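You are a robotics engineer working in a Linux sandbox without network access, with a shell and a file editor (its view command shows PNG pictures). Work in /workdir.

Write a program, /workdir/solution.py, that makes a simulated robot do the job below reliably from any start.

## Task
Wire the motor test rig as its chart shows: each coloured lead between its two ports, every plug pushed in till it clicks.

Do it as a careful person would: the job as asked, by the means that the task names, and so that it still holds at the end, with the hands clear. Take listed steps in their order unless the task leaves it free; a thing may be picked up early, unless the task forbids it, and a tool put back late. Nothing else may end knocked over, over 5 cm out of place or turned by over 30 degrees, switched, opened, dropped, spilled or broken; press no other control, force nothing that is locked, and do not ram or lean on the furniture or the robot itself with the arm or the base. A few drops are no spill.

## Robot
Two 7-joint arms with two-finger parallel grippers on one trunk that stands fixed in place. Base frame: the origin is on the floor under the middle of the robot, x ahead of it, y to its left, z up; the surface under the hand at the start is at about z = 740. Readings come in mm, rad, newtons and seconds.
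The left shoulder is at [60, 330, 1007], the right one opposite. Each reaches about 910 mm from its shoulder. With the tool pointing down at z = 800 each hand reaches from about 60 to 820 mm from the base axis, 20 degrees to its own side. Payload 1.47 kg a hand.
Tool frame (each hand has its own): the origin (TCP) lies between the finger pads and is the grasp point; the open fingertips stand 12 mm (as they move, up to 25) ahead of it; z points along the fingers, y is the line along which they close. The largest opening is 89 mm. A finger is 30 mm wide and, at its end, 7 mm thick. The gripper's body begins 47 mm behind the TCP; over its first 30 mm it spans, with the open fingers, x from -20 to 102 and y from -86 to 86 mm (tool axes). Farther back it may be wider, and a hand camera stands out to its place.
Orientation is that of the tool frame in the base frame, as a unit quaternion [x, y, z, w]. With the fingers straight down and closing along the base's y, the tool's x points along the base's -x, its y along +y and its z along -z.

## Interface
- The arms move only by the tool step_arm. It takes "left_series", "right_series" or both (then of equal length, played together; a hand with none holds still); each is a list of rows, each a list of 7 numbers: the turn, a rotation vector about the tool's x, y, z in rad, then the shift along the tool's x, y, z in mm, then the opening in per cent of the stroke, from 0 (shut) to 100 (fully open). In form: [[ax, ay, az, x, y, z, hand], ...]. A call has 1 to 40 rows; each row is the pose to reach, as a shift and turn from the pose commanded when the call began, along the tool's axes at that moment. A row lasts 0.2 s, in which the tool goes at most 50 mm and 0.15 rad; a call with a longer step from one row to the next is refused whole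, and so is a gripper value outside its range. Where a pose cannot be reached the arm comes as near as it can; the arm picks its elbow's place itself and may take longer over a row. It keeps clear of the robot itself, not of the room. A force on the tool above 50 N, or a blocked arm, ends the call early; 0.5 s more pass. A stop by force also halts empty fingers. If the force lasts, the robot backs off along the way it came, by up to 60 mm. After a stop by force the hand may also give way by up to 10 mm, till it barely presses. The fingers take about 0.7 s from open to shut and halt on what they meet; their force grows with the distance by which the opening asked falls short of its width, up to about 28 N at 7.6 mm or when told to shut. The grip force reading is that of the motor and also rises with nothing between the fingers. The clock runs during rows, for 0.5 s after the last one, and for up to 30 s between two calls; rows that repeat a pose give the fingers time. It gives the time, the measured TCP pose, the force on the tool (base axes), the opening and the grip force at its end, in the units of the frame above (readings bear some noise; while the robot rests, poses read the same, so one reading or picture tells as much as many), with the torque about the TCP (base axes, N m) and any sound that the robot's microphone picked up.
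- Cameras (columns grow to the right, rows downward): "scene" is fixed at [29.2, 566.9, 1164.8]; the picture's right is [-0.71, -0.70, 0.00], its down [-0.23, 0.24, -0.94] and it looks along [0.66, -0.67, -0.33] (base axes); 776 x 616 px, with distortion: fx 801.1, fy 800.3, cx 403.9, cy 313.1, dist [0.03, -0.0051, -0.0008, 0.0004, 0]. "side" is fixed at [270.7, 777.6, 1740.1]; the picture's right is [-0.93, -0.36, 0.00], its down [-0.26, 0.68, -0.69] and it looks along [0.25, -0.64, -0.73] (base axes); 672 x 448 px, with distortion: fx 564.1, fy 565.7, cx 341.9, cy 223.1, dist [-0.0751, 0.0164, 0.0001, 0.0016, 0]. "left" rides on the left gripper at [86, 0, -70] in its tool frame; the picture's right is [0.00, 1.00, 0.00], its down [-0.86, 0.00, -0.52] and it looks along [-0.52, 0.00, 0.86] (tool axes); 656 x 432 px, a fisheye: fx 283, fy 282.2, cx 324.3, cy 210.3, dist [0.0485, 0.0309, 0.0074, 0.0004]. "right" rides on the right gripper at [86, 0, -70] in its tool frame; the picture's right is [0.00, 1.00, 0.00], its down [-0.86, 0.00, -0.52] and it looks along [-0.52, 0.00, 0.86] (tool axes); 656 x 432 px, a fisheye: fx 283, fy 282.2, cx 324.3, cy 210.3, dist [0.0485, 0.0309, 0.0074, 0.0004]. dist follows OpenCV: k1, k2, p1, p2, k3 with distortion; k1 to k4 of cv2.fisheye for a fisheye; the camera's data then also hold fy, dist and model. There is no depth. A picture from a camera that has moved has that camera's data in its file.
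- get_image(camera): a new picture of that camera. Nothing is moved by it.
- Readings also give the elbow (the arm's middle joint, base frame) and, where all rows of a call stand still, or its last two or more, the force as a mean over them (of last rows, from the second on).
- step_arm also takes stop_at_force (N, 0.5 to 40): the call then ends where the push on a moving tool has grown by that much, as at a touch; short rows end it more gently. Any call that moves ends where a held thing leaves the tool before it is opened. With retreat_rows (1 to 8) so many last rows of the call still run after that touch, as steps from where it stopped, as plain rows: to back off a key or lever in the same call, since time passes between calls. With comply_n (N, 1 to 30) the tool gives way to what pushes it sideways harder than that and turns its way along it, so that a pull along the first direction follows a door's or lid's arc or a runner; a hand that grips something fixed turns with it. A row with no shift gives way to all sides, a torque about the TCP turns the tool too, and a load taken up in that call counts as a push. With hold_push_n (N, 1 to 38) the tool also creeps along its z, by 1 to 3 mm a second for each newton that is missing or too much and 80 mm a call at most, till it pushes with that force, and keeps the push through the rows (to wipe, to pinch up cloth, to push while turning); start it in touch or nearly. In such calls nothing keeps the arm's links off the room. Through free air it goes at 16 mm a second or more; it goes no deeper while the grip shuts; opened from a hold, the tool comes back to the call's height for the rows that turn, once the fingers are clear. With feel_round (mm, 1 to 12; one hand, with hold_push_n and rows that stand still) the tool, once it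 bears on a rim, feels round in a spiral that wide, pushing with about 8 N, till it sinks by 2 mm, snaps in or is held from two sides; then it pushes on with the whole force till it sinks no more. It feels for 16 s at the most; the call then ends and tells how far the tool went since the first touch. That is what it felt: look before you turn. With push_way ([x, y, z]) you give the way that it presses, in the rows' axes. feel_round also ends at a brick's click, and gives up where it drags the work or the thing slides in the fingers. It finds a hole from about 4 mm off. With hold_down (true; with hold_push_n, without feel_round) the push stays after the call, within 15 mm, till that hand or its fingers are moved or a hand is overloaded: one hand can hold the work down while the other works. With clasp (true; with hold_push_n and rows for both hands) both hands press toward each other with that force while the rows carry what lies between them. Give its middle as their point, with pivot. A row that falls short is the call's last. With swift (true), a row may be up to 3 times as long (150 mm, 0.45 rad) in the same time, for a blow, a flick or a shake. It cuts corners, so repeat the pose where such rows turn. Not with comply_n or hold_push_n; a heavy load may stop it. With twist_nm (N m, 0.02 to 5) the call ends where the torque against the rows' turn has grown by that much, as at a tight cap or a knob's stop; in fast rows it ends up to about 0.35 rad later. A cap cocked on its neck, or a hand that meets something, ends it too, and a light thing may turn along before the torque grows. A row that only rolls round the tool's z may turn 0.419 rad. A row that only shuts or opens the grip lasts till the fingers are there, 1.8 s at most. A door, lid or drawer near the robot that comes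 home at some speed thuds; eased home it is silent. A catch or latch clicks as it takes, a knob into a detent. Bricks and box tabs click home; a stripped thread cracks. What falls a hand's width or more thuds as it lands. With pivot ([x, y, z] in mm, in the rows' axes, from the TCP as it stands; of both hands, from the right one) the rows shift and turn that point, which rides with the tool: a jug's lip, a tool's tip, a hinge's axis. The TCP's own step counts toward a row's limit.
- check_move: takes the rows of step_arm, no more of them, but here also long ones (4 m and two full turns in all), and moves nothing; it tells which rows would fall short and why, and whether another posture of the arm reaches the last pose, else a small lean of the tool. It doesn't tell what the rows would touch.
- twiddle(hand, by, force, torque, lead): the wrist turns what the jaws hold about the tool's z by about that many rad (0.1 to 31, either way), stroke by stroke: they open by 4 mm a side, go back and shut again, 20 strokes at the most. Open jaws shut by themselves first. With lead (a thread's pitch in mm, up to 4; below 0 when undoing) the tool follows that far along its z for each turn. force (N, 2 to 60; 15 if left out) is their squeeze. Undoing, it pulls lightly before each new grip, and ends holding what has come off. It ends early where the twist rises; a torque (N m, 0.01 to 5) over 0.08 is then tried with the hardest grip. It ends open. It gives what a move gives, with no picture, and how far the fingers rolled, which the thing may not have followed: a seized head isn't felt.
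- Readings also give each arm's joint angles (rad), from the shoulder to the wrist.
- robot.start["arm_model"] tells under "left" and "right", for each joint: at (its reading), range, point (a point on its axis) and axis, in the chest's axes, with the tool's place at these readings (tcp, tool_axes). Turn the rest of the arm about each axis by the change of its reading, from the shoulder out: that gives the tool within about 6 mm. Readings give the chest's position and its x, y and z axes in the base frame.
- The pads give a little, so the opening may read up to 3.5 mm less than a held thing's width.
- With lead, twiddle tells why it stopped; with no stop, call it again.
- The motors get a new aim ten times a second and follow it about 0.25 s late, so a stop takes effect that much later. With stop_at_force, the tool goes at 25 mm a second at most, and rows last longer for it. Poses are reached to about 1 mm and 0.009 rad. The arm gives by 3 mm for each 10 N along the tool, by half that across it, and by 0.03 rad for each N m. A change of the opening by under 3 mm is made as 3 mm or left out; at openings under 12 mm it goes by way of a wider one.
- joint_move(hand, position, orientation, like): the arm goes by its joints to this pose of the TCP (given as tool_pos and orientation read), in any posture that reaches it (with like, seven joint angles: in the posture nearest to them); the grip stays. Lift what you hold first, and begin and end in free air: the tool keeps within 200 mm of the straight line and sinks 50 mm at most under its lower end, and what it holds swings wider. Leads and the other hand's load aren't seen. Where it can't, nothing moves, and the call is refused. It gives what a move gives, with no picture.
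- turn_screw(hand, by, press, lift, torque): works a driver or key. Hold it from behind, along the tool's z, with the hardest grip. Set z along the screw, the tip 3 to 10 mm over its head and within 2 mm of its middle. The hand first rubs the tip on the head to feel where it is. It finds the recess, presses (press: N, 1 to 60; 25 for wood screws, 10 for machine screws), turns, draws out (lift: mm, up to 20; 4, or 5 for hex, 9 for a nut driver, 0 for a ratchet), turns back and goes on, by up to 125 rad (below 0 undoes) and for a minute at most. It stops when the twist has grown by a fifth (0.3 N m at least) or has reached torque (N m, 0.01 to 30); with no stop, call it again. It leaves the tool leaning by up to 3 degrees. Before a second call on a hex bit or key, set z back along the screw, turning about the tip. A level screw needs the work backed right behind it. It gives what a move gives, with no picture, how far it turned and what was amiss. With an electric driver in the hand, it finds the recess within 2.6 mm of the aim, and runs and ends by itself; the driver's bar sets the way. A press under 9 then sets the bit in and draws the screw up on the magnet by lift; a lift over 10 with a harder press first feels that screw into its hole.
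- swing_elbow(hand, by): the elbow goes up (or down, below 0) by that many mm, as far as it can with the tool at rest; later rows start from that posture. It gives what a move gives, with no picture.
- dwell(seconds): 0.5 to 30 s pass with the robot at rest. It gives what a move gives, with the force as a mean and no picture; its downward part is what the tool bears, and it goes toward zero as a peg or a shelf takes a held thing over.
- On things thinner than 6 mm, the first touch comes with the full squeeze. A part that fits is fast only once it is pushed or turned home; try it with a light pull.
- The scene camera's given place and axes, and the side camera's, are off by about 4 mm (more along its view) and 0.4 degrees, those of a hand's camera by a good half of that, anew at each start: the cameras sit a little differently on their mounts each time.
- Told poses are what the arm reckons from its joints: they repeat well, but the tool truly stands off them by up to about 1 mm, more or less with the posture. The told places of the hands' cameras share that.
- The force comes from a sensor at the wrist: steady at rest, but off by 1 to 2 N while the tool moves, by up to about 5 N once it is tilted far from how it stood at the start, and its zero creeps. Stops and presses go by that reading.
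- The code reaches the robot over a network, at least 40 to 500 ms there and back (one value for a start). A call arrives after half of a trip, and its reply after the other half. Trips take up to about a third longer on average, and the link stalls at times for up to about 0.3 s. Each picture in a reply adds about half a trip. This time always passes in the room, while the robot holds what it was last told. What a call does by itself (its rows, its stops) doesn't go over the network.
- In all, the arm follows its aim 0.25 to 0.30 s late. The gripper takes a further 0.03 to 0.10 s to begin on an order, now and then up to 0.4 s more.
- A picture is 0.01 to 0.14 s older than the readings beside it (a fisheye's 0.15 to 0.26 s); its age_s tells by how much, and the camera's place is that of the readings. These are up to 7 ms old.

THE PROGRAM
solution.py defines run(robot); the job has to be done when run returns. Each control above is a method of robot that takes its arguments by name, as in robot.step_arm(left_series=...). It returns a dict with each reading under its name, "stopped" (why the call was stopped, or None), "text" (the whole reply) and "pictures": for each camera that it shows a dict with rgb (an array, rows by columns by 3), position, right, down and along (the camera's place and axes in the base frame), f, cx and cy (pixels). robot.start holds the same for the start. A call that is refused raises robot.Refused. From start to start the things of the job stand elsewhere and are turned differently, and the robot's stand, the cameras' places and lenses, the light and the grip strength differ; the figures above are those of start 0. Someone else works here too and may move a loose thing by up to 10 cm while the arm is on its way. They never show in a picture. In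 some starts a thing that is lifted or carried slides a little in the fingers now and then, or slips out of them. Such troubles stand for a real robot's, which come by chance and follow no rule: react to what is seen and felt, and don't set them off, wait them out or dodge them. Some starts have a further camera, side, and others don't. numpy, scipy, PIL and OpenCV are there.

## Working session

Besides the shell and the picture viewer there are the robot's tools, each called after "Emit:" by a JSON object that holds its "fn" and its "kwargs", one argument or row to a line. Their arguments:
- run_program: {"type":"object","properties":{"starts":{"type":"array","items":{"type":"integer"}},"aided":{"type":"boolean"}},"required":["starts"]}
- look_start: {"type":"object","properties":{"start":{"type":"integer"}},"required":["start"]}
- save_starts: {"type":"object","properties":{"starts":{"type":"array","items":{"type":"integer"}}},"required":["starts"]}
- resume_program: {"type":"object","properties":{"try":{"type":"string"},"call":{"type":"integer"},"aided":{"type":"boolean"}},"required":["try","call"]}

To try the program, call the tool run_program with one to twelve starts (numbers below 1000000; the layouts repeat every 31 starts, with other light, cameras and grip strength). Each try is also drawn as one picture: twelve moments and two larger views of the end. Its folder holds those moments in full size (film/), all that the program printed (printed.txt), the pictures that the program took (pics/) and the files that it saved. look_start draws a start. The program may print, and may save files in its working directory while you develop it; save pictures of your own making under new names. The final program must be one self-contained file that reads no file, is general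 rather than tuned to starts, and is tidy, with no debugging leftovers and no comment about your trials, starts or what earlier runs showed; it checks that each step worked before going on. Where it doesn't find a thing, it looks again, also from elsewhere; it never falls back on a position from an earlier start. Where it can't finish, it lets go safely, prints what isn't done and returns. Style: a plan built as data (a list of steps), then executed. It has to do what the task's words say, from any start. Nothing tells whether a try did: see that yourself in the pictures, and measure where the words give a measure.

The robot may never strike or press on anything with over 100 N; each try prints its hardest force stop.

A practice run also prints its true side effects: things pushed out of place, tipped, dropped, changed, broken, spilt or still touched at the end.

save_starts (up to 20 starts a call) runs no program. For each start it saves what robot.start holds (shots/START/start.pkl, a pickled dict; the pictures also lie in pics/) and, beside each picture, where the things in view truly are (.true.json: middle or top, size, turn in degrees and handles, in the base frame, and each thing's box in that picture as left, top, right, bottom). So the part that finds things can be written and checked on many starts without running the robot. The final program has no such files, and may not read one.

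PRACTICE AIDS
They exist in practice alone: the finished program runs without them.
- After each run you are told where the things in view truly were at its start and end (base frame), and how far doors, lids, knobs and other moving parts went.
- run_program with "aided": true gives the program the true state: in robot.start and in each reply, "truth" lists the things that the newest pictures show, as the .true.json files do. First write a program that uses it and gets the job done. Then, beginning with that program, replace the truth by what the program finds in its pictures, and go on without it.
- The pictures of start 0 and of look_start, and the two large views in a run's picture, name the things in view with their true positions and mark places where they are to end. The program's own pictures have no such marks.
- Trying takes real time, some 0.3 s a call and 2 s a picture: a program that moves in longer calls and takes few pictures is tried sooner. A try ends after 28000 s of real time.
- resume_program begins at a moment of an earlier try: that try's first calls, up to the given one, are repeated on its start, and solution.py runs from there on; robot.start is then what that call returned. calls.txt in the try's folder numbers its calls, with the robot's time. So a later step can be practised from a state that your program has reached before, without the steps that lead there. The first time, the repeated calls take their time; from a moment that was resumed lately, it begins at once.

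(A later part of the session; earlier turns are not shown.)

```bash
cd /workdir; cat src/10_view.py src/20_rig.py
```

```text
# ---------------------------------------------------------------- pictures
class Lens:
    """A hand's fisheye camera; it turns points in the camera's axes into pixels and back."""

    def __init__(self, picture):
        self.focal = np.array([picture["f"], picture["fy"]])
        self.centre = np.array([picture["cx"], picture["cy"]])
        self.dist = np.asarray(picture["dist"], float)
        rows, columns = picture["rgb"].shape[:2]
        plane = (np.stack(np.meshgrid(np.arange(columns), np.arange(rows)), -1) - self.centre) / self.focal
        radius = np.maximum(np.linalg.norm(plane, axis=-1), 1e-9)
        angles = np.linspace(0.0, 1.5, 600)
        angle = np.interp(radius, self._bend(angles), angles)
        self.rays = np.dstack([plane * (np.sin(angle) / radius)[..., None], np.cos(angle)])
        self.field = angle < 1.06

    def _bend(self, angle):
        return angle * np.polyval(np.r_[self.dist[::-1], 1.0], angle * angle)

    def pixels(self, points):
        radius = np.maximum(np.hypot(points[..., 0], points[..., 1]), 1e-9)
        bent = self._bend(np.minimum(np.arctan2(radius, points[..., 2]), 1.5))
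        return points[..., :2] * (bent / radius)[..., None] * self.focal + self.centre


def lookup(image, pixels):
    """Interpolated values of a picture at any array of pixels; 0 outside it."""
    flat = pixels.reshape(-1, 2).astype(np.float32)
    padded = np.pad(flat, ((0, -len(flat) % 1024), (0, 0))).reshape(-1, 1024, 2)
    values = cv2.remap(image, padded, None, cv2.INTER_LINEAR)
    return values.reshape((-1,) + image.shape[2:])[:len(flat)].reshape(pixels.shape[:-1] + image.shape[2:])


def picture_axes(picture):
    return np.array([picture["right"], picture["down"], picture["along"]], float)


class HandCamera:
    """The camera on a hand, with its place on the mount."""

    def __init__(self, picture, tool_pos, tool_rot):
        self.lens = Lens(picture)
        self.axes = tool_rot.inv().apply(picture_axes(picture))
        self.told = tool_rot.inv().apply(picture["position"] - tool_pos)
        self.place = self.told.copy()

    def pixels(self, tool_points, place=None):
        return self.lens.pixels((tool_points - (self.place if place is None else place)) @ self.axes.T)

    def calibrate(self, pictures):
        """Find the camera's place on the hand from the outline of the open fingers."""
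        grey = np.mean([picture["rgb"][..., 1] for picture in pictures], axis=0).astype(np.float32)
        grey = np.log(cv2.GaussianBlur(grey, (0, 0), 1.0) + 5.0)
        points, normals = [], []
        for (first, last, normal), side in itertools.product(FINGER_EDGES, (1, -1)):
            points.append(np.linspace(first, last, 12) * (1, side, 1))
            normals.append(np.tile(np.multiply(normal, (0.7, 0.7 * side, 0.7)), (12, 1)))
        points, normals = np.vstack(points), np.vstack(normals)

        def contrast(place):
            outside = lookup(grey, self.pixels(points + normals, place))
            return np.clip(outside - lookup(grey, self.pixels(points - normals, place)), -0.3, 0.6).mean(-1)

        places = self.told + grid(span(-8, 8, 1), span(-7, 7, 1), span(-8, 8, 1))
        self.place = climb(contrast, places[contrast(places[:, None]).argmax()], (0.5, 0.5, 0.5))

    def unhidden(self, opening):
        """The pixels that the hand itself does not cover."""
        half, tip = opening / 2, tip_ahead(opening)
        parts = [grid((-17, 17), (half - 1, half + 10), (tip + 1.5, tip - 45)),
                 grid((-14, 14), (half - 1, half + 22), (tip - 29, tip - 60)),
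                 np.vstack([grid((-14, 16), (half - 1, half + 24), (tip - 38, tip - 55)),
                            grid((-14, 16), (4, 38 + 0.55 * half), (-44, -48))])]
        hidden = np.zeros(self.lens.field.shape, np.uint8)
        for part, side in itertools.product(parts, (1, -1)):
            outline = np.round(self.pixels(part * (1, side, 1))).astype(np.int32)
            cv2.fillConvexPoly(hidden, cv2.convexHull(outline), 1)
        hidden[int(self.pixels(np.array([30.0, 0.0, -43.0]))[1]):] = 1
        return self.lens.field & (cv2.dilate(hidden, np.ones((3, 3), np.uint8)) == 0)


class View:
    """One picture of a hand's camera, sorted into the table and the five colours of the leads."""

    def __init__(self, camera, picture, opening):
        self.lens = camera.lens
        self.axes = picture_axes(picture)
        self.tool_axes = self.axes.T @ camera.axes
        self.tool_pos = picture["position"] - self.tool_axes @ camera.told
        self.origin = self.tool_pos + self.tool_axes @ camera.place
        self.seen = camera.unhidden(opening).astype(np.float32)
        self.rgb = picture["rgb"].astype(np.float32)
        self.grey = np.log(cv2.GaussianBlur(self.rgb.mean(-1), (0, 0), 0.5) + 6.0)
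        self._sort_colours()

    def _sort_colours(self):
        """Colours are judged against the green of the table round them, which takes out light and colour cast."""
        smooth = cv2.GaussianBlur(self.rgb, (0, 0), 0.7) + 4.0
        logs = np.log(cv2.GaussianBlur(smooth, (0, 0), 0.8))
        tint = logs[..., ::2] - logs[..., 1:2]
        rays = self.lens.rays[::4, ::4] @ self.axes
        ground = self.origin + rays * ((TABLE - self.origin[2]) / np.minimum(rays[..., 2], -1e-3))[..., None]
        bench = (self.seen[::4, ::4] > 0) & (ground[..., 0] > 250) & (ground[..., 0] < 690) & (abs(ground[..., 1]) < 450)
        tint = tint - np.median(tint[::4, ::4][bench], axis=0)
        table = cv2.erode((abs(tint).max(-1) < 0.15) * self.seen, np.ones((3, 3), np.uint8))

        def around(image):
            small = cv2.resize(image, None, fx=0.125, fy=0.125, interpolation=cv2.INTER_AREA)
            small = cv2.GaussianBlur(small, (0, 0), 3.0) + 0.02 * cv2.GaussianBlur(small, (0, 0), 15.0)
            return cv2.resize(small, image.shape[1::-1]) + 1e-9

        self.ratio = smooth * around(table)[..., None] / around(smooth * table[..., None])
        red, green, blue = np.moveaxis(self.ratio, -1, 0)
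        redness, blueness = np.log(red / green), np.log(blue / green)
        yellowish = ramp(-blueness, 0.1, 0.3)
        reddish = ramp(redness, 0.55, 0.8) * ramp(blueness + 0.4 * redness, -0.1, 0.2)
        bluish = ramp(blueness - redness, 0.1, 0.3)
        greyish = (1 - yellowish) * (1 - reddish) * (1 - bluish)
        tinge = np.log(cv2.GaussianBlur(0.75 * red + 0.25 * blue, (0, 0), 0.7) / cv2.GaussianBlur(green, (0, 0), 0.7))
        maps = {"yellow": ramp((red + green) / 2 - blue, 0.2, 1.1) * yellowish * (1 - reddish),
                "red": ramp(red - green, 0.3, 1.3) * reddish,
                "blue": ramp(blue - red, 0.2, 0.9) * bluish,
                "white": ramp(green + np.minimum(tinge, 0.3), 1.25, 1.95) * ramp(tinge, 0.08, 0.2) * greyish,
                "black": (ramp(1 - green + np.minimum(tinge, 0.3), 0.22, 0.6) * ramp(tinge, 0.03, 0.13)
                          * ramp(red, 1.35, 1.05) * greyish)}
        maps["thing"] = np.maximum.reduce([ramp(tinge, 0.12, 0.26), ramp(blueness - redness, 0.2, 0.45), *maps.values()])
        self.maps = {name: (image * self.seen).astype(np.float32) for name, image in maps.items()}

    def pixels(self, points):
        return self.lens.pixels((points - self.origin) @ self.axes.T)


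def colours_at(views, points, names):
    """How much of each colour the views show at these points, and how many of the views see them."""
    totals, count = {name: 0.0 for name in names}, 0.0
    for view in views:
        pixels = view.pixels(points)
        count = count + lookup(view.seen, pixels)
        for name in names:
            totals[name] = totals[name] + lookup(view.maps[name], pixels)
    return {name: total / np.maximum(count, 0.5) for name, total in totals.items()}, count


# ---------------------------------------------------------------- the rig and its chart
@dataclass
class Rig:
    """The place of the leftmost port, and the yaw of the way into the ports."""
    origin: np.ndarray
    yaw: float

    def point(self, depth=0.0, along=0.0, height=0.0):
        inward, left = heading(self.yaw)
        return (self.origin + np.multiply.outer(depth, inward) - np.multiply.outer(along, left)
                + np.multiply.outer(height, UP))

    def local(self, points):
        inward, left = heading(self.yaw)
        return (points - self.origin) @ np.array([inward, -left, UP]).T

    def off_boxes(self, points, margin):
        depth, along, _ = np.moveaxis(self.local(points), -1, 0)
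        return (depth < -margin) | (along < BOXES[0][0] - 30.0) | (along > BOXES[-1][1] + 30.0)


def find_boxes(views):
    """The rig's rough place from the colours of its boxes, or None."""
    marks = []
    for first, last, colour in BOXES:
        for along in np.linspace(first + 6, last - 6, 4):
            marks += [((0, along, -32), "thing", 1), ((-9, along, -PORT_HEIGHT), "thing", -1)]
            if colour:
                marks += [((0, along, height), colour, 1) for height in (-8, 8)]
        if colour:
            marks += [((0, along, height), colour, -1) for along in (first - 7, last + 7) for height in (-8, 8)]
    local, signs = np.array([m[0] for m in marks], float), np.array([m[2] for m in marks])
    names = np.array([m[1] for m in marks])

    def match(places, yaw):
        points = Rig(np.array([0.0, 0.0, TABLE + PORT_HEIGHT]), yaw).point(*local.T) + places[:, None]
        found, _ = colours_at(views, points, set(names))
        return sum((found[name] * signs)[:, names == name].sum(1) for name in found) / (signs > 0).sum()

    places = grid(span(600, 800, 5), span(0, 380, 5), [0])
    score, place, yaw = max(((s.max(), places[s.argmax()], yaw) for yaw in span(-9, 9, 3) for s in [match(places, yaw)]),
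                            key=lambda found: found[0])
    x, y, yaw = climb(lambda p: match(np.array([[p[0], p[1], 0.0]]), p[2])[0], (place[0], place[1], yaw), (3, 3, 1))
    return Rig(np.array([x, y, TABLE + PORT_HEIGHT]), yaw) if score > 0.3 else None


def hole_contrast(views, rig, shifts):
    """How much darker the ports' holes are than their rims, for each shift of the rig and each port."""
    turn = np.radians(span(0, 330, 30))
    total, count = 0.0, 0.0
    for view in views:
        grey = []
        for radii in (PORT_RADIUS[:, None] + 0.8, PORT_RADIUS[:, None] * 0.45):
            ring = rig.point(0.0, PORT_ALONG[:, None] + radii * np.cos(turn), radii * np.sin(turn))
            grey.append(lookup(view.grey, view.pixels(ring + shifts[:, None, None])))
        middle = rig.point(along=PORT_ALONG)
        weight = (lookup(view.seen, view.pixels(middle + shifts[:, None])) > 0.99) * (
            200.0 / np.linalg.norm(middle - view.origin, axis=-1)) ** 4
        step = np.clip(grey[0] - grey[1].mean(-1, keepdims=True), -0.5, 0.8)
        total, count = total + weight * (step.mean(-1) - 0.5 * step.std(-1)), count + weight
    return total / np.maximum(count, 0.3)


def find_ports(views, rough):
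    """The rig's exact place from the holes of its ports, or None."""
    middle = PORT_ALONG[-1] / 2

    def turned(yaw):
        return Rig(rough.point(along=middle) + middle * heading(yaw)[1], yaw)

    shifts = grid(span(-10, 10, 1), span(-8, 8, 1), [0])
    _, shift, yaw = max(((s.max(), shifts[s.argmax()], yaw) for yaw in rough.yaw + span(-2, 2, 0.4)
                         for s in [hole_contrast(views, turned(yaw), shifts).sum(1)]), key=lambda found: found[0])
    x, y, yaw = climb(lambda p: hole_contrast(views, turned(p[2]), np.array([[p[0], p[1], 0.0]])).sum(),
                      (*shift[:2], yaw), (0.7, 0.7, 0.2))
    rig = Rig(turned(yaw).origin + (x, y, 0.0), yaw)
    holes = hole_contrast(views, rig, np.zeros((1, 3)))[0]
    print("  holes", holes.round(2), rig.origin, round(yaw, 2))  # DEV
    return rig if (holes > 0.05).sum() >= 5 else None


def chart_inks(view, rig):
    """What the line from each port of the chart takes from the paper's colour, and whether the view sees it."""
    us, vs, lean = span(-20, 500, 1), span(-50, 50, 2), np.radians(CHART_LEAN)
    v, u = np.meshgrid(vs, us, indexing="ij")
    pixels = view.pixels(rig.point(CHART_DEPTH + v * np.sin(lean), u, CHART_HEIGHT + v * np.cos(lean)))
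    board = ndimage.uniform_filter(lookup(view.rgb, pixels), (9, 3, 1))
    seen = ndimage.minimum_filter(lookup(view.seen, pixels), (9, 27)) > 0.99
    paper = np.minimum(np.roll(board, 12, axis=1), np.roll(board, -12, axis=1))
    seen &= paper.min(-1) > 0.6 * np.percentile(board.min(-1), 80)
    ink = (1.0 - board / np.maximum(paper, 1.0)) * seen[..., None]
    fits = grid(span(15, 100, 1), span(0.74, 0.83, 0.004))
    columns = np.round(fits[:, :1] + fits[:, 1:] * PORT_ALONG - us[0]).astype(int)
    score = np.clip(ink.max(-1), 0.0, 1.0)[:, columns].sum(-1)
    row, fit = np.unravel_index(score.argmax(), score.shape)
    print("  chart", vs[row], fits[fit], score.max().round(2))  # DEV
    return ink[row, columns[fit]], seen[row, columns[fit]] & (score.max() > 2.0)


def read_chart(views, rig):
    """The two ports of each colour, or None if the views leave a doubt."""
    readings = [chart_inks(view, rig) for view in views]
    colours = []
    for port in range(len(PORT_ALONG)):
        inks = [ink[port] for ink, seen in readings if seen[port]]
        if not inks:
            return None
        ink = np.mean(inks, axis=0)
        print("  ink", ink.round(2))  # DEV
        colours.append("white" if ink.max() < 0.27 else max(INKS, key=lambda name: ink @ unit(np.array(INKS[name]))))
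    chart = {colour: tuple(port for port, name in enumerate(colours) if name == colour) for colour in COLOURS}
    return chart if all(len(ports) == 2 for ports in chart.values()) else None
```

```bash
cd /workdir; cat src/30_plug.py src/35_cord.py; cat dev/sh.py dev/v.py
```

```text
# ---------------------------------------------------------------- plugs
@dataclass
class Plug:
    """A plug: the middle of its body, the yaw of its pin and how well the pictures bear it out."""
    colour: str
    place: np.ndarray
    yaw: float
    match: float = 0.0
    room: float = np.inf

    def point(self, ahead=0.0, left=0.0, up=0.0):
        forward, sideways = heading(self.yaw)
        return (self.place + np.multiply.outer(ahead, forward) + np.multiply.outer(left, sideways)
                + np.multiply.outer(up, UP))

    def __str__(self):
        return "%s plug at (%.0f, %.0f, %.0f), yaw %.0f" % (self.colour, *self.place, self.yaw) + " m%.2f" % self.match


def outline(origin, rays, place, axis, colour, blur):
    """How much of each ray meets a plug's body, boot and pin, and how far along the axis it passes."""
    cosine = rays @ axis
    sine = np.sqrt(np.maximum(1 - cosine ** 2, 1e-6))
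    offset = origin - place
    across = abs(rays @ np.cross(offset, axis)) / sine
    along = (offset @ axis - cosine * (rays @ offset)) / sine ** 2

    def cylinder(radius, first, last):
        reach = np.sqrt(np.maximum(radius ** 2 - across ** 2, 0.0)) * abs(cosine) / sine
        depth = np.minimum(radius - across, np.minimum(along + reach - first, last - along + reach) * sine)
        return ramp(depth, -blur, blur)

    body = cylinder(BODY_RADIUS, -BODY_HALF, BODY_HALF)
    boot = cylinder(BOOT_RADIUS, BOOT_END, -BODY_HALF)
    pin = cylinder(PIN_RADIUS[colour], BODY_HALF, BODY_HALF + PIN_LENGTH[colour])
    boot, pin = np.where(cosine > 0, boot, boot * (1 - body)), np.where(cosine > 0, pin * (1 - body), pin)
    return body * (1 - boot) * (1 - pin), boot, pin, along, across


def plug_match(views, rig, plug):
    """A function that tells how well a plug of this colour near this place agrees with the views (1 at best)."""
    patches, least = [], 1.0
    for view in views:
        rays = view.lens.rays @ view.axes
        way = plug.place - view.origin
        distance = np.linalg.norm(way)
        near = (rays @ (way / distance) > np.cos(34.0 / distance)) & (view.seen > 0)
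        ground = view.origin + rays[near] * ((TABLE - view.origin[2]) / np.minimum(rays[near][:, 2:], -1e-3))
        near[near] = rig.off_boxes(ground, 1.0)
        if near.sum() > 0.3 * np.pi * (34.0 / distance * view.lens.focal[0]) ** 2:
            own, black = view.maps[plug.colour][near], view.maps["black"][near]
            other = np.maximum.reduce([view.maps[name][near] for name in COLOURS if name not in (plug.colour, "black")])
            patches.append((view.origin, rays[near], own, black, other, 1.2 * distance / view.lens.focal[0]))
            least += 200.0 * (view.lens.focal[0] / distance) ** 2

    def match(place, axis):
        gain = size = 0.0
        for origin, rays, own, black, other, blur in patches:
            body, boot, pin, along, across = outline(origin, rays, place, axis, plug.colour, blur)
            rim = (ramp(across, 10.0, 9.0) * ramp(along, BOOT_END - 1, BOOT_END + 2) * ramp(along, 32.0, 30.0)
                   * (1 - body - boot - pin))
            gain += (body * (2 * own + 0.7 * other - 1) + boot * (2 * black + 0.7 * other - 1) - rim * own).sum()
            if plug.colour == "black":
                gain -= (pin * own).sum() * 0.3
            else:
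                gain -= ((boot + pin) * own).sum()
            size += (body + boot).sum()
        return gain / max(size, least)

    return match


def fit_plug(views, rig, guess):
    match = plug_match(views, rig, guess)
    x, y, yaw = climb(lambda p: match(np.array([p[0], p[1], guess.place[2]]), heading(p[2])[0]),
                      (*guess.place[:2], guess.yaw), (1.5, 1.5, 4))
    place = np.array([x, y, guess.place[2]])
    return Plug(guess.colour, place, wrap(yaw), match(place, heading(yaw)[0]))


def plug_in_port(view, rig, port, colour):
    """The plug that stands in a port as a view from above shows it, or None."""
    home = Plug(colour, rig.point(-BODY_HALF, PORT_ALONG[port]), rig.yaw)
    match, inward = plug_match([view], rig, home), heading(rig.yaw)[0]
    places = home.point(*grid(span(-12, 3, 1.5), (-2, 0, 2)).T)
    plug = fit_plug([view], rig, Plug(colour, max(places, key=lambda place: match(place, inward)), rig.yaw))
    depth, along, _ = rig.local(plug.place)
    print("  port", port, plug, "gap %.1f side %.1f" % (-BODY_HALF - depth, along - PORT_ALONG[port]))  # DEV
    inside = depth > -BODY_HALF - PIN_LENGTH[colour] and abs(along - PORT_ALONG[port]) < 5.0
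    return plug if plug.match > 0.25 and inside and abs(wrap(plug.yaw - rig.yaw)) < 15.0 else None


def find_plugs(views, rig, colour):
    """The plugs of this colour that lie on the table, the surest first."""
    xs, ys = rig.origin[0] + span(-440, 30, 1.5), rig.origin[1] - span(-165, WALL_ALONG - 30, 1.5)
    points = grid(xs, ys, [LYING])
    found, _ = colours_at(views, points, [colour])
    plan = (found[colour] * rig.off_boxes(points, 5.0)).reshape(len(xs), len(ys)).astype(np.float32)
    thick = cv2.GaussianBlur(cv2.erode(cv2.GaussianBlur(plan, (0, 0), 0.8), np.ones((3, 3), np.uint8)), (0, 0), 3.0)
    peaks = np.argwhere((thick == ndimage.maximum_filter(thick, 13)) & (thick > 0.25))
    peaks = sorted(peaks, key=lambda peak: -thick[tuple(peak)])[:8]

    body, flanks = grid(span(-11, 11, 3.7), (-3.5, 0, 3.5)), grid(span(-10, 10, 5), (-10, 10))
    boot, waist, front = grid((-21, -18), (-1.5, 1.5)), grid((-23, -20), (-7.5, 7.5)), grid((20, 24, 33, 37), (-4, 0, 4))
    cord = grid((-29, -33, -37), [0])
    marks = np.vstack([body, flanks, boot, waist, front, cord])
    own = np.concatenate([np.full(len(part), weight / len(part)) for part, weight in (
        (body, 1.0), (flanks, -0.5), (boot, 0.0 if colour == "black" else -0.3), (waist, -0.3), (front, -0.6), (cord, 0.3))])
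    dark = np.concatenate([np.zeros(len(body) + len(flanks)), np.full(len(boot), 0.3 / len(boot)),
                           np.zeros(len(waist) + len(front) + len(cord))])
    plugs = []
    for row, column in peaks:
        places = grid(xs[row] + span(-8, 8, 2), ys[column] + span(-8, 8, 2), [LYING])
        yaws = span(0, 352, 8)
        offsets = np.array([Plug(colour, np.zeros(3), yaw).point(*marks.T) for yaw in yaws])
        found, _ = colours_at(views, places[:, None, None] + offsets, {colour, "black"})
        score = found[colour] @ own + found["black"] @ dark
        place, yaw = np.unravel_index(score.argmax(), score.shape)
        if score.max() > 0.4:
            plugs.append(fit_plug(views, rig, Plug(colour, places[place], yaws[yaw])))
    kept = []
    for plug in sorted(plugs, key=lambda plug: -plug.match):
        possible = rig.off_boxes(plug.point(np.array([BOOT_END, BODY_HALF + PIN_LENGTH[colour]])), -4.0).all()
        if plug.match > 0.15 and possible and not any(overlap(plug, other) for other in kept):
            kept.append(plug)
    return kept


def overlap(one, other):
    marks = span(-12, 12, 4)
    return np.linalg.norm(one.point(marks)[:, None] - other.point(marks), axis=-1).min() < 7.0


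# ---------------------------------------------------------------- cords
def trace_cord(views, plug, length):
    """Points 4 mm apart on the middle line of the cord that leaves a plug, as far as it can be followed."""
    turns = np.radians(span(-24, 24, 6))
    paths, bearings, scores = plug.point(BOOT_END)[None, None], np.radians([plug.yaw + 180.0]), np.zeros(1)
    for count in range(1, int(length / 4) + 1):
        bearings = (bearings[:, None] + turns).ravel()
        forward = np.stack([np.cos(bearings), np.sin(bearings), 0 * bearings], -1)
        points = np.repeat(paths[:, -1], len(turns), axis=0) + 4.0 * forward
        points[:, 2] = max(TABLE + CORD_RADIUS, LYING - 0.5 * count)
        samples = points[:, None] + np.cross(UP, forward)[:, None] * np.array([-1.5, 0.0, 1.5])[:, None]
        shown = colours_at(views, samples, [plug.colour])[0][plug.colour].mean(1)
        scores = (scores[:, None] - 2.0 * turns ** 2).ravel() + shown
        order = np.argsort(-scores)
        cells = np.round(np.c_[points[order, :2] / 1.5, bearings[order] / 0.15])
        keep = order[np.sort(np.unique(cells, axis=0, return_index=True)[1])[:150]]
        paths = np.concatenate([paths[keep // len(turns)], points[keep, None]], axis=1)
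        bearings, scores = bearings[keep], scores[keep]
    shown = colours_at(views, paths[0], [plug.colour])[0][plug.colour]
    path = paths[0, :np.argmax(np.cumsum(shown - 0.2)) + 1]
    path[1:-1] = (path[:-2] + 2 * path[1:-1] + path[2:]) / 4
    return path


def distances(points, others):
    return np.linalg.norm(points[:, None, :2] - others[:, :2], axis=-1)


def hanging_loop(rig, ports):
    """Where a lead will roughly hang once it is plugged in."""
    first, last = PORT_ALONG[list(ports)]
    turn = np.radians(span(0, 180, 3))
    depth = 0.45 * np.sqrt(max(CORD_LENGTH ** 2 - (last - first) ** 2, 0.0))
    return rig.point(BOOT_END - BODY_HALF - depth * np.sin(turn), (first + last - (last - first) * np.cos(turn)) / 2, 0 * turn)


def best_order(views, rig, chart, plugs):
    """The order of the leads in which the fewest are dragged along, hemmed in or covered by those before them."""
    bodies, lines, shown = {}, {}, {}
    for colour in COLOURS:
        bodies[colour] = [plug.point(span(-20, 14, 4)) for plug in plugs[colour]]
        cords = [trace_cord(views, plug, CORD_LENGTH / 2) for plug in plugs[colour]]
        lines[colour] = np.vstack(bodies[colour] + cords + [np.full((1, 3), 1e4 * (1 + len(lines)))])
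        values = colours_at(views, lines[colour], [colour])[0][colour]
        shown[colour] = values / max(np.median(values), 0.1)
    harm = {}
    for first, later in itertools.permutations(COLOURS, 2):
        gaps = distances(lines[first], lines[later])
        crossings = np.argwhere((gaps < 3.0) & (gaps == ndimage.minimum_filter(gaps, 7)))
        beneath = any(shown[first][one] < shown[later][other] for one, other in crossings)
        hemmed_in = sum(distances(body, lines[later]).min() < 19.0 for body in bodies[first])
        covered = sum(ramp(distances(body, hanging_loop(rig, chart[first])).min(), 30.0, 12.0) for body in bodies[later])
        harm[first, later] = 3.0 * beneath + hemmed_in + covered
        if harm[first, later] > 0.5: print("  harm", first, later, beneath, hemmed_in, round(covered, 1))  # DEV
    return min(itertools.permutations(COLOURS), key=lambda order: sum(map(harm.get, itertools.combinations(order, 2))))


def side_room(view, line, radius):
    """How far the table is bare on both sides of each point on the middle line of a thing of this radius."""
    sideways = np.cross(UP, unit(np.gradient(line * (1, 1, 0), axis=0)))
    offsets = span(4.5, 30, 0.5)
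    rooms = []
    for sign in (1, -1):
        pixels = view.pixels(line[:, None] + sign * sideways[:, None] * offsets[:, None])
        taken = (lookup(view.maps["thing"], pixels) > 0.55) | (lookup(view.seen, pixels) < 0.5)
        taken &= offsets >= np.reshape(radius, (-1, 1)) + 4.0
        rooms.append(np.where(taken.any(1), offsets[taken.argmax(1)], offsets[-1]))
    return np.minimum(*rooms)


def open_ground(view, plug, cord, points):
    """How far these points are from all that the view shows, leaving out one plug and its cord."""
    cell, flat = 1.5, points.reshape(-1, 3)[:, :2]
    low, high = flat.min(0) - 40.0, flat.max(0) + 40.0
    xs, ys = span(low[0], high[0], cell), span(low[1], high[1], cell)
    taken = lookup(view.maps["thing"], view.pixels(grid(xs, ys, [LYING]))) > 0.55
    taken = taken.reshape(len(xs), len(ys)).astype(np.uint8)
    for line, radius in ((plug.point(span(BOOT_END, 26, 5)), BODY_RADIUS), (cord, CORD_RADIUS)):
        corners = np.round((line[:, 1::-1] - low[::-1]) / cell).astype(np.int32)
        cv2.polylines(taken, [corners], False, 0, int(2 * (radius + 3.0) / cell))
    taken = cv2.morphologyEx(taken, cv2.MORPH_OPEN, np.ones((2, 2), np.uint8))
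    gaps = np.minimum(cell * cv2.distanceTransform(1 - taken, cv2.DIST_L2, 3), 40.0)
    return lookup(gaps, (points[..., 1::-1] - low[::-1]) / cell)


import sys; sys.path.insert(0,'/workdir/dev')
from lib import *
from mont import *
import geo
np.set_printoptions(precision=2,suppress=True,linewidth=170)
def views(run):
    f=glob.glob(f'/workdir/runs/{run}*/shots.pkl')[0]
    D=pickle.load(open(f,'rb')); out={}
    for side,(axes,told,place,shots) in D.items():
        cam=HandCamera.__new__(HandCamera); cam.axes,cam.told,cam.place=axes,told,place
        if shots: cam.lens=Lens(shots[0][0])
        out[side]=Lazy(cam,shots)
    return out['left'],out['right']
class Lazy:
    def __init__(s,cam,shots): s.cam,s.shots=cam,shots
    def __len__(s): return len(s.shots)
    def __getitem__(s,k):
        if isinstance(k,slice): return [s[i] for i in range(*k.indices(len(s)))]
        v=View(s.cam,s.shots[k][0],s.shots[k][1]); v.truth=s.shots[k][2]; v.width=s.shots[k][1]; return v
def draw(v,pts,col=(255,0,255),im=None,r=1):
    im=v.rgb.astype(np.uint8).copy() if im is None else im
    for p in v.pixels(np.asarray(pts)): cv2.circle(im,(int(round(p[0])),int(round(p[1]))),r,col,-1)
    return im
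# v.py RUN side k1 k2 ... : crops of shots with the truth of a colour
from sh import *
run=sys.argv[1]; L,R=views(run); ims=[]
col=sys.argv[2]
for a in sys.argv[3:]:
    S=L if a[0]=='l' else R
    k=int(a[1:]); pic_,w,T=S.shots[k]
    im=pic_['rgb'][20:380,108:548].copy()
    cv2.putText(im,a,(5,20),0,0.6,(255,255,0),1); ims.append(im)
    if isinstance(T,dict): T=T['things']
    print(a,w,[(t['centre'],t['yaw']+90,t['tilt']) for t in T or [] if t['name']==col+' plug'])
save('/workdir/view/s.png',mont(ims,3))
```

```bash
cd /workdir; ls runs/008_start0 runs/008_start0/pics | head -40; head -c 9000 runs/008_start0/printed.txt
```

```text
runs/008_start0:
calls.txt
film
film.png
pics
printed.txt
shots.pkl
solution.py

runs/008_start0/pics:
000_left.json
000_left.png
000_right.json
000_right.png
000_scene.json
000_scene.png
000_side.json
000_side.png
004_left.json
004_left.png
006_left.json
006_left.png
009_left.json
009_left.png
012_left.json
012_left.png
014_left.json
014_left.png
018_right.json
018_right.png
021_right.json
021_right.png
023_right.json
023_right.png
026_right.json
026_right.png
028_right.json
028_right.png
032_left.json
032_left.png
    t0 l [ 437.4  152.6 1059.4] y-180 w88.8 F[0. 0. 0.] q[-0.6 -2.6] gap999  
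    t0 r [ 436.5 -155.4 1016.7] y180 w88.8 F[0. 0. 0.] q[-0.5 -2.6] gap999  
== find_rig []
== survey ['left']
    t5 r [ 500.1 -297.7  949.2] y-0 w88.8 F[ 0.   0.1 -0.2] q[-0.   0.1] gap35  
    t7 l [622.1 152.3 872.8] y-180 w88.8 F[ 0.1 -0.5  0.3] q[ 0.  -2.3] gap999  
    t9 l [623.1  22.  873.6] y180 w88.8 F[ 0.1 -0.6  0.5] q[ 0.1 -2.1] gap999  
    t12 l [622.5  21.9 963.2] y-180 w88.8 F[ 0.1 -0.5  0.3] q[ 0.  -1.6] gap999  
    t17 l [541.8  21.9 927.8] y0 w88.8 F[ 0.2 -0.3  0. ] q[-0.   0.8] gap999  
    t20 l [542.4 150.7 928.3] y-0 w88.8 F[ 0.  -0.4  0.1] q[-0.1  0.6] gap999  
  holes [0.8 0.8 0.7 0.4 0.7 0.7 0.7 0.5 0.4 0.2] Rig(origin=array([704.8, 205.3, 777.8]), yaw=np.float64(-0.12794767777835414))
== survey ['right']
    t23 l [499.5 329.1 950.7] y0 w88.8 F[ 0.3 -0.1  0.5] q[-0.  0.] gap999  
    t28 r [ 622.1 -212.2  873. ] y-180 w88.8 F[-0.1  0.2  0.2] q[ 0.  -2.5] gap58  
    t30 r [622.3 -81.3 872.8] y-180 w88.8 F[-0.1  0.1 -0.1] q[ 0.  -2.2] gap105  
    t33 r [622.1 -82.5 962.9] y-180 w88.8 F[-0.5 -0.4 -0.5] q[ 0.  -1.6] gap85  
    t38 r [542.3 -81.8 928.3] y0 w88.8 F[-0.3 -0.1 -0.3] q[0.  0.7] gap86  
    t40 r [ 542.  -212.3  928.4] y0 w88.8 F[-0.1  0.1 -0.4] q[-0.1  0.4] gap45  
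  holes [0.1 0.1 0.5 0.3 0.5 0.4 0.6 0.3 0.7 0.8] Rig(origin=array([702.8, 204.2, 776.8]), yaw=np.float64(-0.07466418573342556))
== study []
  chart 4.0 [54.   0.8] 5.58
  chart -8.0 [55.   0.8] 4.78
  ink [0.1 0.2 0.5]
  ink [0.1 0.2 0.6]
  ink [0.3 0.6 0.6]
  ink [0.7 0.7 0.7]
  ink [0.3 0.6 0.6]
  ink [ 0.  0. -0.]
  ink [0.7 0.7 0.7]
  ink [0.7 0.5 0.2]
  ink [0.6 0.5 0.2]
  ink [0.1 0.1 0.1]
  see ['yellow plug at (599, 67, 746), yaw -4 m0.54 r30', 'yellow plug at (604, 123, 746), yaw -4 m0.53 r30'] unseen 0
  see ['red plug at (593, 172, 746), yaw -3 m0.52 r30', 'red plug at (598, 228, 746), yaw -3 m0.47 r30'] unseen 0
  see ['black plug at (547, -42, 746), yaw -0 m0.62 r24', 'black plug at (546, -98, 746), yaw -2 m0.61 r23'] unseen 0
  see ['white plug at (645, -64, 746), yaw 5 m0.60 r30', 'white plug at (641, -8, 746), yaw 5 m0.58 r30'] unseen 0
  see ['blue plug at (536, -144, 746), yaw 18 m0.56 r30', 'blue plug at (553, -198, 746), yaw 17 m0.54 r30'] unseen 0
  harm yellow red False 0 0.5
  harm red yellow False 0 0.7
  harm red white False 0 1.0
  harm white black True 0 1.0
  harm white blue False 0 2.0
('yellow', 'black', 'blue', 'white', 'red')
== wire ['yellow']
    t46 r [ 500.3 -297.7  949.9] y0 w88.8 F[0.2 0.  0.3] q[-0.   0.1] gap35  
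    t49 l [522.9 126.  850.5] y0 w88.8 F[ 0.  -0.3  0.3] q[0.  0.7] gap999  
  see ['yellow plug at (598, 68, 746), yaw -4 m0.73 r30', 'yellow plug at (603, 123, 746), yaw -4 m0.72 r30'] unseen 0
  next yellow plug at (603, 123, 746), yaw -4 m0.72 port 0 left able True
    t52 l [594.3 123.9 850.1] y-4 w88.8 F[ 0.  -0.2  0.3] q[0.  0.4] gap999  
    t54 l [594.6 123.7 835.4] y-4 w23.7 F[ 0.2 -0.2  0.2] q[0.  0.4] gap999  
    t56 l [595.  124.6 784.4] y-4 w23.7 F[ 0.2 -0.2  0.4] q[-0.   0.4] gap999  
    t58 l [594.8 124.4 767.6] y-4 w23.7 F[ 0.2 -0.1  0.5] q[-0.   0.4] gap999  the force on the tool changed by as much as was asked; the commanded pose now lies on the 
    t60 l [594.8 124.4 767.7] y-4 w12.3 F[-0.2 -0.1  0.5] q[-0.   0.4] gap999  
    t64 l [586.8 124.1 837.7] y-4 w12.3 F[ 0.  -0.2 -0.2] q[0.  0.4] gap999  
    t66 l [644.3 205.  837.9] y-0 w12.3 F[-0.1 -0.5 -0.2] q[-0.   0.2] gap999  
    t68 l [663.5 205.2 799.4] y-0 w12.3 F[-0.1 -0.1  0. ] q[-0.   0.2] gap999  
    t73 l [685.8 205.6 799.4] y-0 w12.3 F[-3.3  0.1  2.1] q[-0.   0.2] gap999  it sank and bears again, or is held from two sides; the commanded pose is now the measure {'the left tool went since the first touch': [13.3, -0.1, 0.2], 'heard': 'snap'}
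  press 30.0 4.0 entered 16.5 [ 179.7   -0.1 -173.6]
    t75 l [685.9 205.6 798.2] y-0 w20.0 F[-0.2 -0.1  0.2] q[-0.   0.2] gap999  
    t76 l [686.2 206.1 849.3] y-0 w20.0 F[0.  0.  0.1] q[-0.   0.2] gap999  
    t79 l [644.2 205.  857.3] y-0 w88.8 F[ 0.  -0.1  0. ] q[-0.   0.2] gap999  
    t80 l [613.7 205.8 849.4] y-0 w88.8 F[ 0.2 -0.1  0.1] q[-0.   0.3] gap999  
  port 0 yellow plug at (690, 205, 778), yaw -0 m0.75 gap 0.7 side 0.6
  see ['yellow plug at (601, 69, 746), yaw -38 m0.64 r30'] unseen 0
    t83 l [523.9  78.8 849.8] y-0 w88.8 F[ 0.1 -0.2  0.3] q[-0.   0.7] gap999  
  see ['yellow plug at (601, 69, 746), yaw -38 m0.72 r30'] unseen 0
  next yellow plug at (601, 69, 746), yaw -38 m0.72 port 1 left able True
    t86 l [595.4  73.2 850.5] y-38 w88.8 F[-0.1 -0.1  0.2] q[ 0.  -0.3] gap999  
    t88 l [595.5  73.1 834.4] y-38 w23.7 F[0.  0.  0.2] q[ 0.  -0.3] gap999  
    t90 l [595.8  72.8 784.4] y-38 w23.7 F[0.  0.1 0.2] q[ 0.  -0.3] gap999  
    t93 l [595.4  73.7 767.8] y-38 w23.7 F[ 0.  -0.2  0.5] q[ 0.  -0.3] gap999  the force on the tool changed by as much as was asked; the commanded pose now lies on the 
    t94 l [595.5  73.8 767.8] y-38 w12.3 F[0.3 0.  0.3] q[ 0.  -0.3] gap999  
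    t98 l [589.   77.8 837.9] y-38 w12.3 F[-0.1 -0.1 -0.2] q[ 0.  -0.3] gap999  
    t100 l [644.2 137.2 838.1] y-0 w12.3 F[ 0.1 -0.4  0. ] q[-0.2  0.3] gap999  
    t103 l [663.3 138.  799.3] y-0 w12.3 F[0.1 0.  0.1] q[-0.2  0.3] gap999  
    t108 l [687.8 138.6 799.8] y-0 w12.3 F[-1.   0.2  0.5] q[-0.1  0.3] gap999  it sank and bears again, or is held from two sides; the commanded pose is now the measure {'the left tool went since the first touch': [13.6, 0.1, 0.6], 'heard': 'snap'}
  press 30.0 4.0 entered 18.7 [ 179.9   -0.2 -173.3]
    t109 l [687.8 138.6 798.6] y-0 w20.0 F[-2.  -0.5 -0.4] q[-0.1  0.3] gap999  
    t111 l [687.6 139.1 849. ] y-0 w20.0 F[ 0.1 -0.3  0.1] q[-0.2  0.3] gap999  
    t112 l [643.5 138.8 857.1] y-0 w88.8 F[-0.1  0.  -0.1] q[-0.2  0.3] gap999  
    t114 l [614.3 138.4 849.8] y0 w88.8 F[ 0.1 -0.3  0.3] q[0.  0.5] gap999  
  port 1 yellow plug at (690, 138, 778), yaw 0 m0.75 gap 0.7 side 0.6
  see [] unseen 0
== wire ['black']
    t116 l [466.4 -41.9 849.8] y-0 w88.8 F[-0.2 -0.3  0.2] q[0.  1.1] gap999  
  see ['black plug at (547, -42, 746), yaw -1 m0.61 r25', 'black plug at (545, -98, 746), yaw -2 m0.60 r24'] unseen 0
  next black plug at (547, -42, 746), yaw -1 m0.61 port 3 left able True
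    t120 l [538.7 -42.4 850.3] y-1 w88.8 F[-0.2 -0.1  0.1] q[0.  0.8] gap999  
    t122 l [538.2 -42.  835. ] y-1 w24.1 F[0.  0.  0.1] q[0.  0.8] gap999  
    t124 l [538.8 -41.6 784.4] y-1 w24.1 F[0. 0. 0.] q[-0.   0.8] gap999  
    t127 l [539.  -42.1 767.8] y-1 w24.1 F[0.  0.  0.3] q[-0.   0.8] gap999  the force on the tool changed by as much as was asked; the commanded pose now lies on the 
    t129 l [539.1 -42.1 767.9] y-1 w12.3 F[0.2 0.  0.3] q[-0.   0.8] gap999  
    t132 l [531.4 -41.7 837.3] y-0 w12.3 F[-0.1 -0.1 -0.5] q[0.  0.8] gap999  
    t135 l [648.4  50.5 838. ] y-0 w12.3 F[-0.1 -0.1 -0.2] q[-0.   0.5] gap999  
    t138 l [667.5  51.  799.6] y-0 w12.3 F[ 0.  -0.1 -0.1] q[-0.   0.5] gap999  
    t144 l [687.7  51.9 799.9] y-0 w12.3 F[-1.6  0.4  0.5] q[-0.   0.5] gap999  it sank and bears again, or is held from two sides; the commanded pose is now the measure {'the left tool went since the first touch': [10.3, 0.0, 0.2], 'heard': 'snap'}
  press 30.0 4.0 entered 14.3 [ 179.9   -0.9 -172.7]
    t145 l [687.6  51.9 800. ] y-0 w20.0 F[-0.4 -0.1  0.1] q[-0.   0.5] gap999  
    t147 l [687.8  52.1 849.2] y-0 w20.0 F[-0.2  0.2 -0.2] q[0.  0.5] gap999  
    t148 l [643.9  52.4 857.1] y-0 w88.8 F[ 0.   0.  -0.1] q[0.  0.5] gap999  
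    t149 l [613.5  51.1 850.4] y0 w88.8 F[ 0.1 -0.2 -0.1] q[0.  0.7] gap999  
  port 3 black plug at (692, 51, 778), yaw -1 m0.66 gap -1.6 side -0.9
  see ['black plug at (547, -84, 746), yaw 115 m0.73 r10'] unseen 0
    t152 l [500.  329.8 950.7] y-0 w88.8 F[ 0.1 -0.3  0. ] q[-0. -0.] gap999  
    t155 r [486.3 -97.7 850.5] y-0 w88.8 F[-0.2  0.1 -0.2] q[0.  0.8] gap87  
  see ['black plug at (555, -98, 746), yaw -63 m0.79 r14'] unseen 0
  next black plug at (555, -98, 746), yaw -63 m0.79 port 6 right able True
  tug index 11 room 28 move [150.   0.   0.] gap 27 to black plug at (488, 36, 746), yaw -63 m0.00
    t159 r [527.7 -44.7 850.1] y-63 w88.8 F[-0.1 -0.1  0.1] q[-0.   1.6] gap132  
    t161 r [527.9 -44.9 835.3] y-63 w21.6 F[ 0.2 -0.1 -0.1] q[-0.   1.6] gap136  
    t162 r [528.  -44.9 782.3] y-63 w21.6 F[ 0.1  0.2 -0.1] q[-0.   1.6] gap148  
    t166 r [527.5 -44.6 764.9] y-63 w21.6 F[-0.1  0.4  0.4] q[-0.   1.6] gap152  the force on the tool changed by as much as was asked; the commanded pose now lies on the 
    t168 r [527.9 -45.  764.8] y-63 w2.9 F[ 0.4 -0.1  0. ] q[-0.   1.6] gap152  
    t169 r [528.1 -44.4 779.3] y-63 w2.9 F[ 0.  -0.3 -0.4] q[-0.   1.6] gap149  
    t176 r [461.5  89.1 769.6] y-63 w2.9 F[ 0.1 -0.2  0.1] q[0.  1.9] gap213  
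    t178 r [461.3  88.9 769.6] y-63 w20.0 F[ 0.  -0.1 -0.1] q[0.  1.9] gap213  
    t180 r [461.1  89.3 850.4] y-63 w20.0 F[ 0.  -0.1 -0.7] q[0.  1.9] gap192  
    t182 r [461.   88.8 858.7
```

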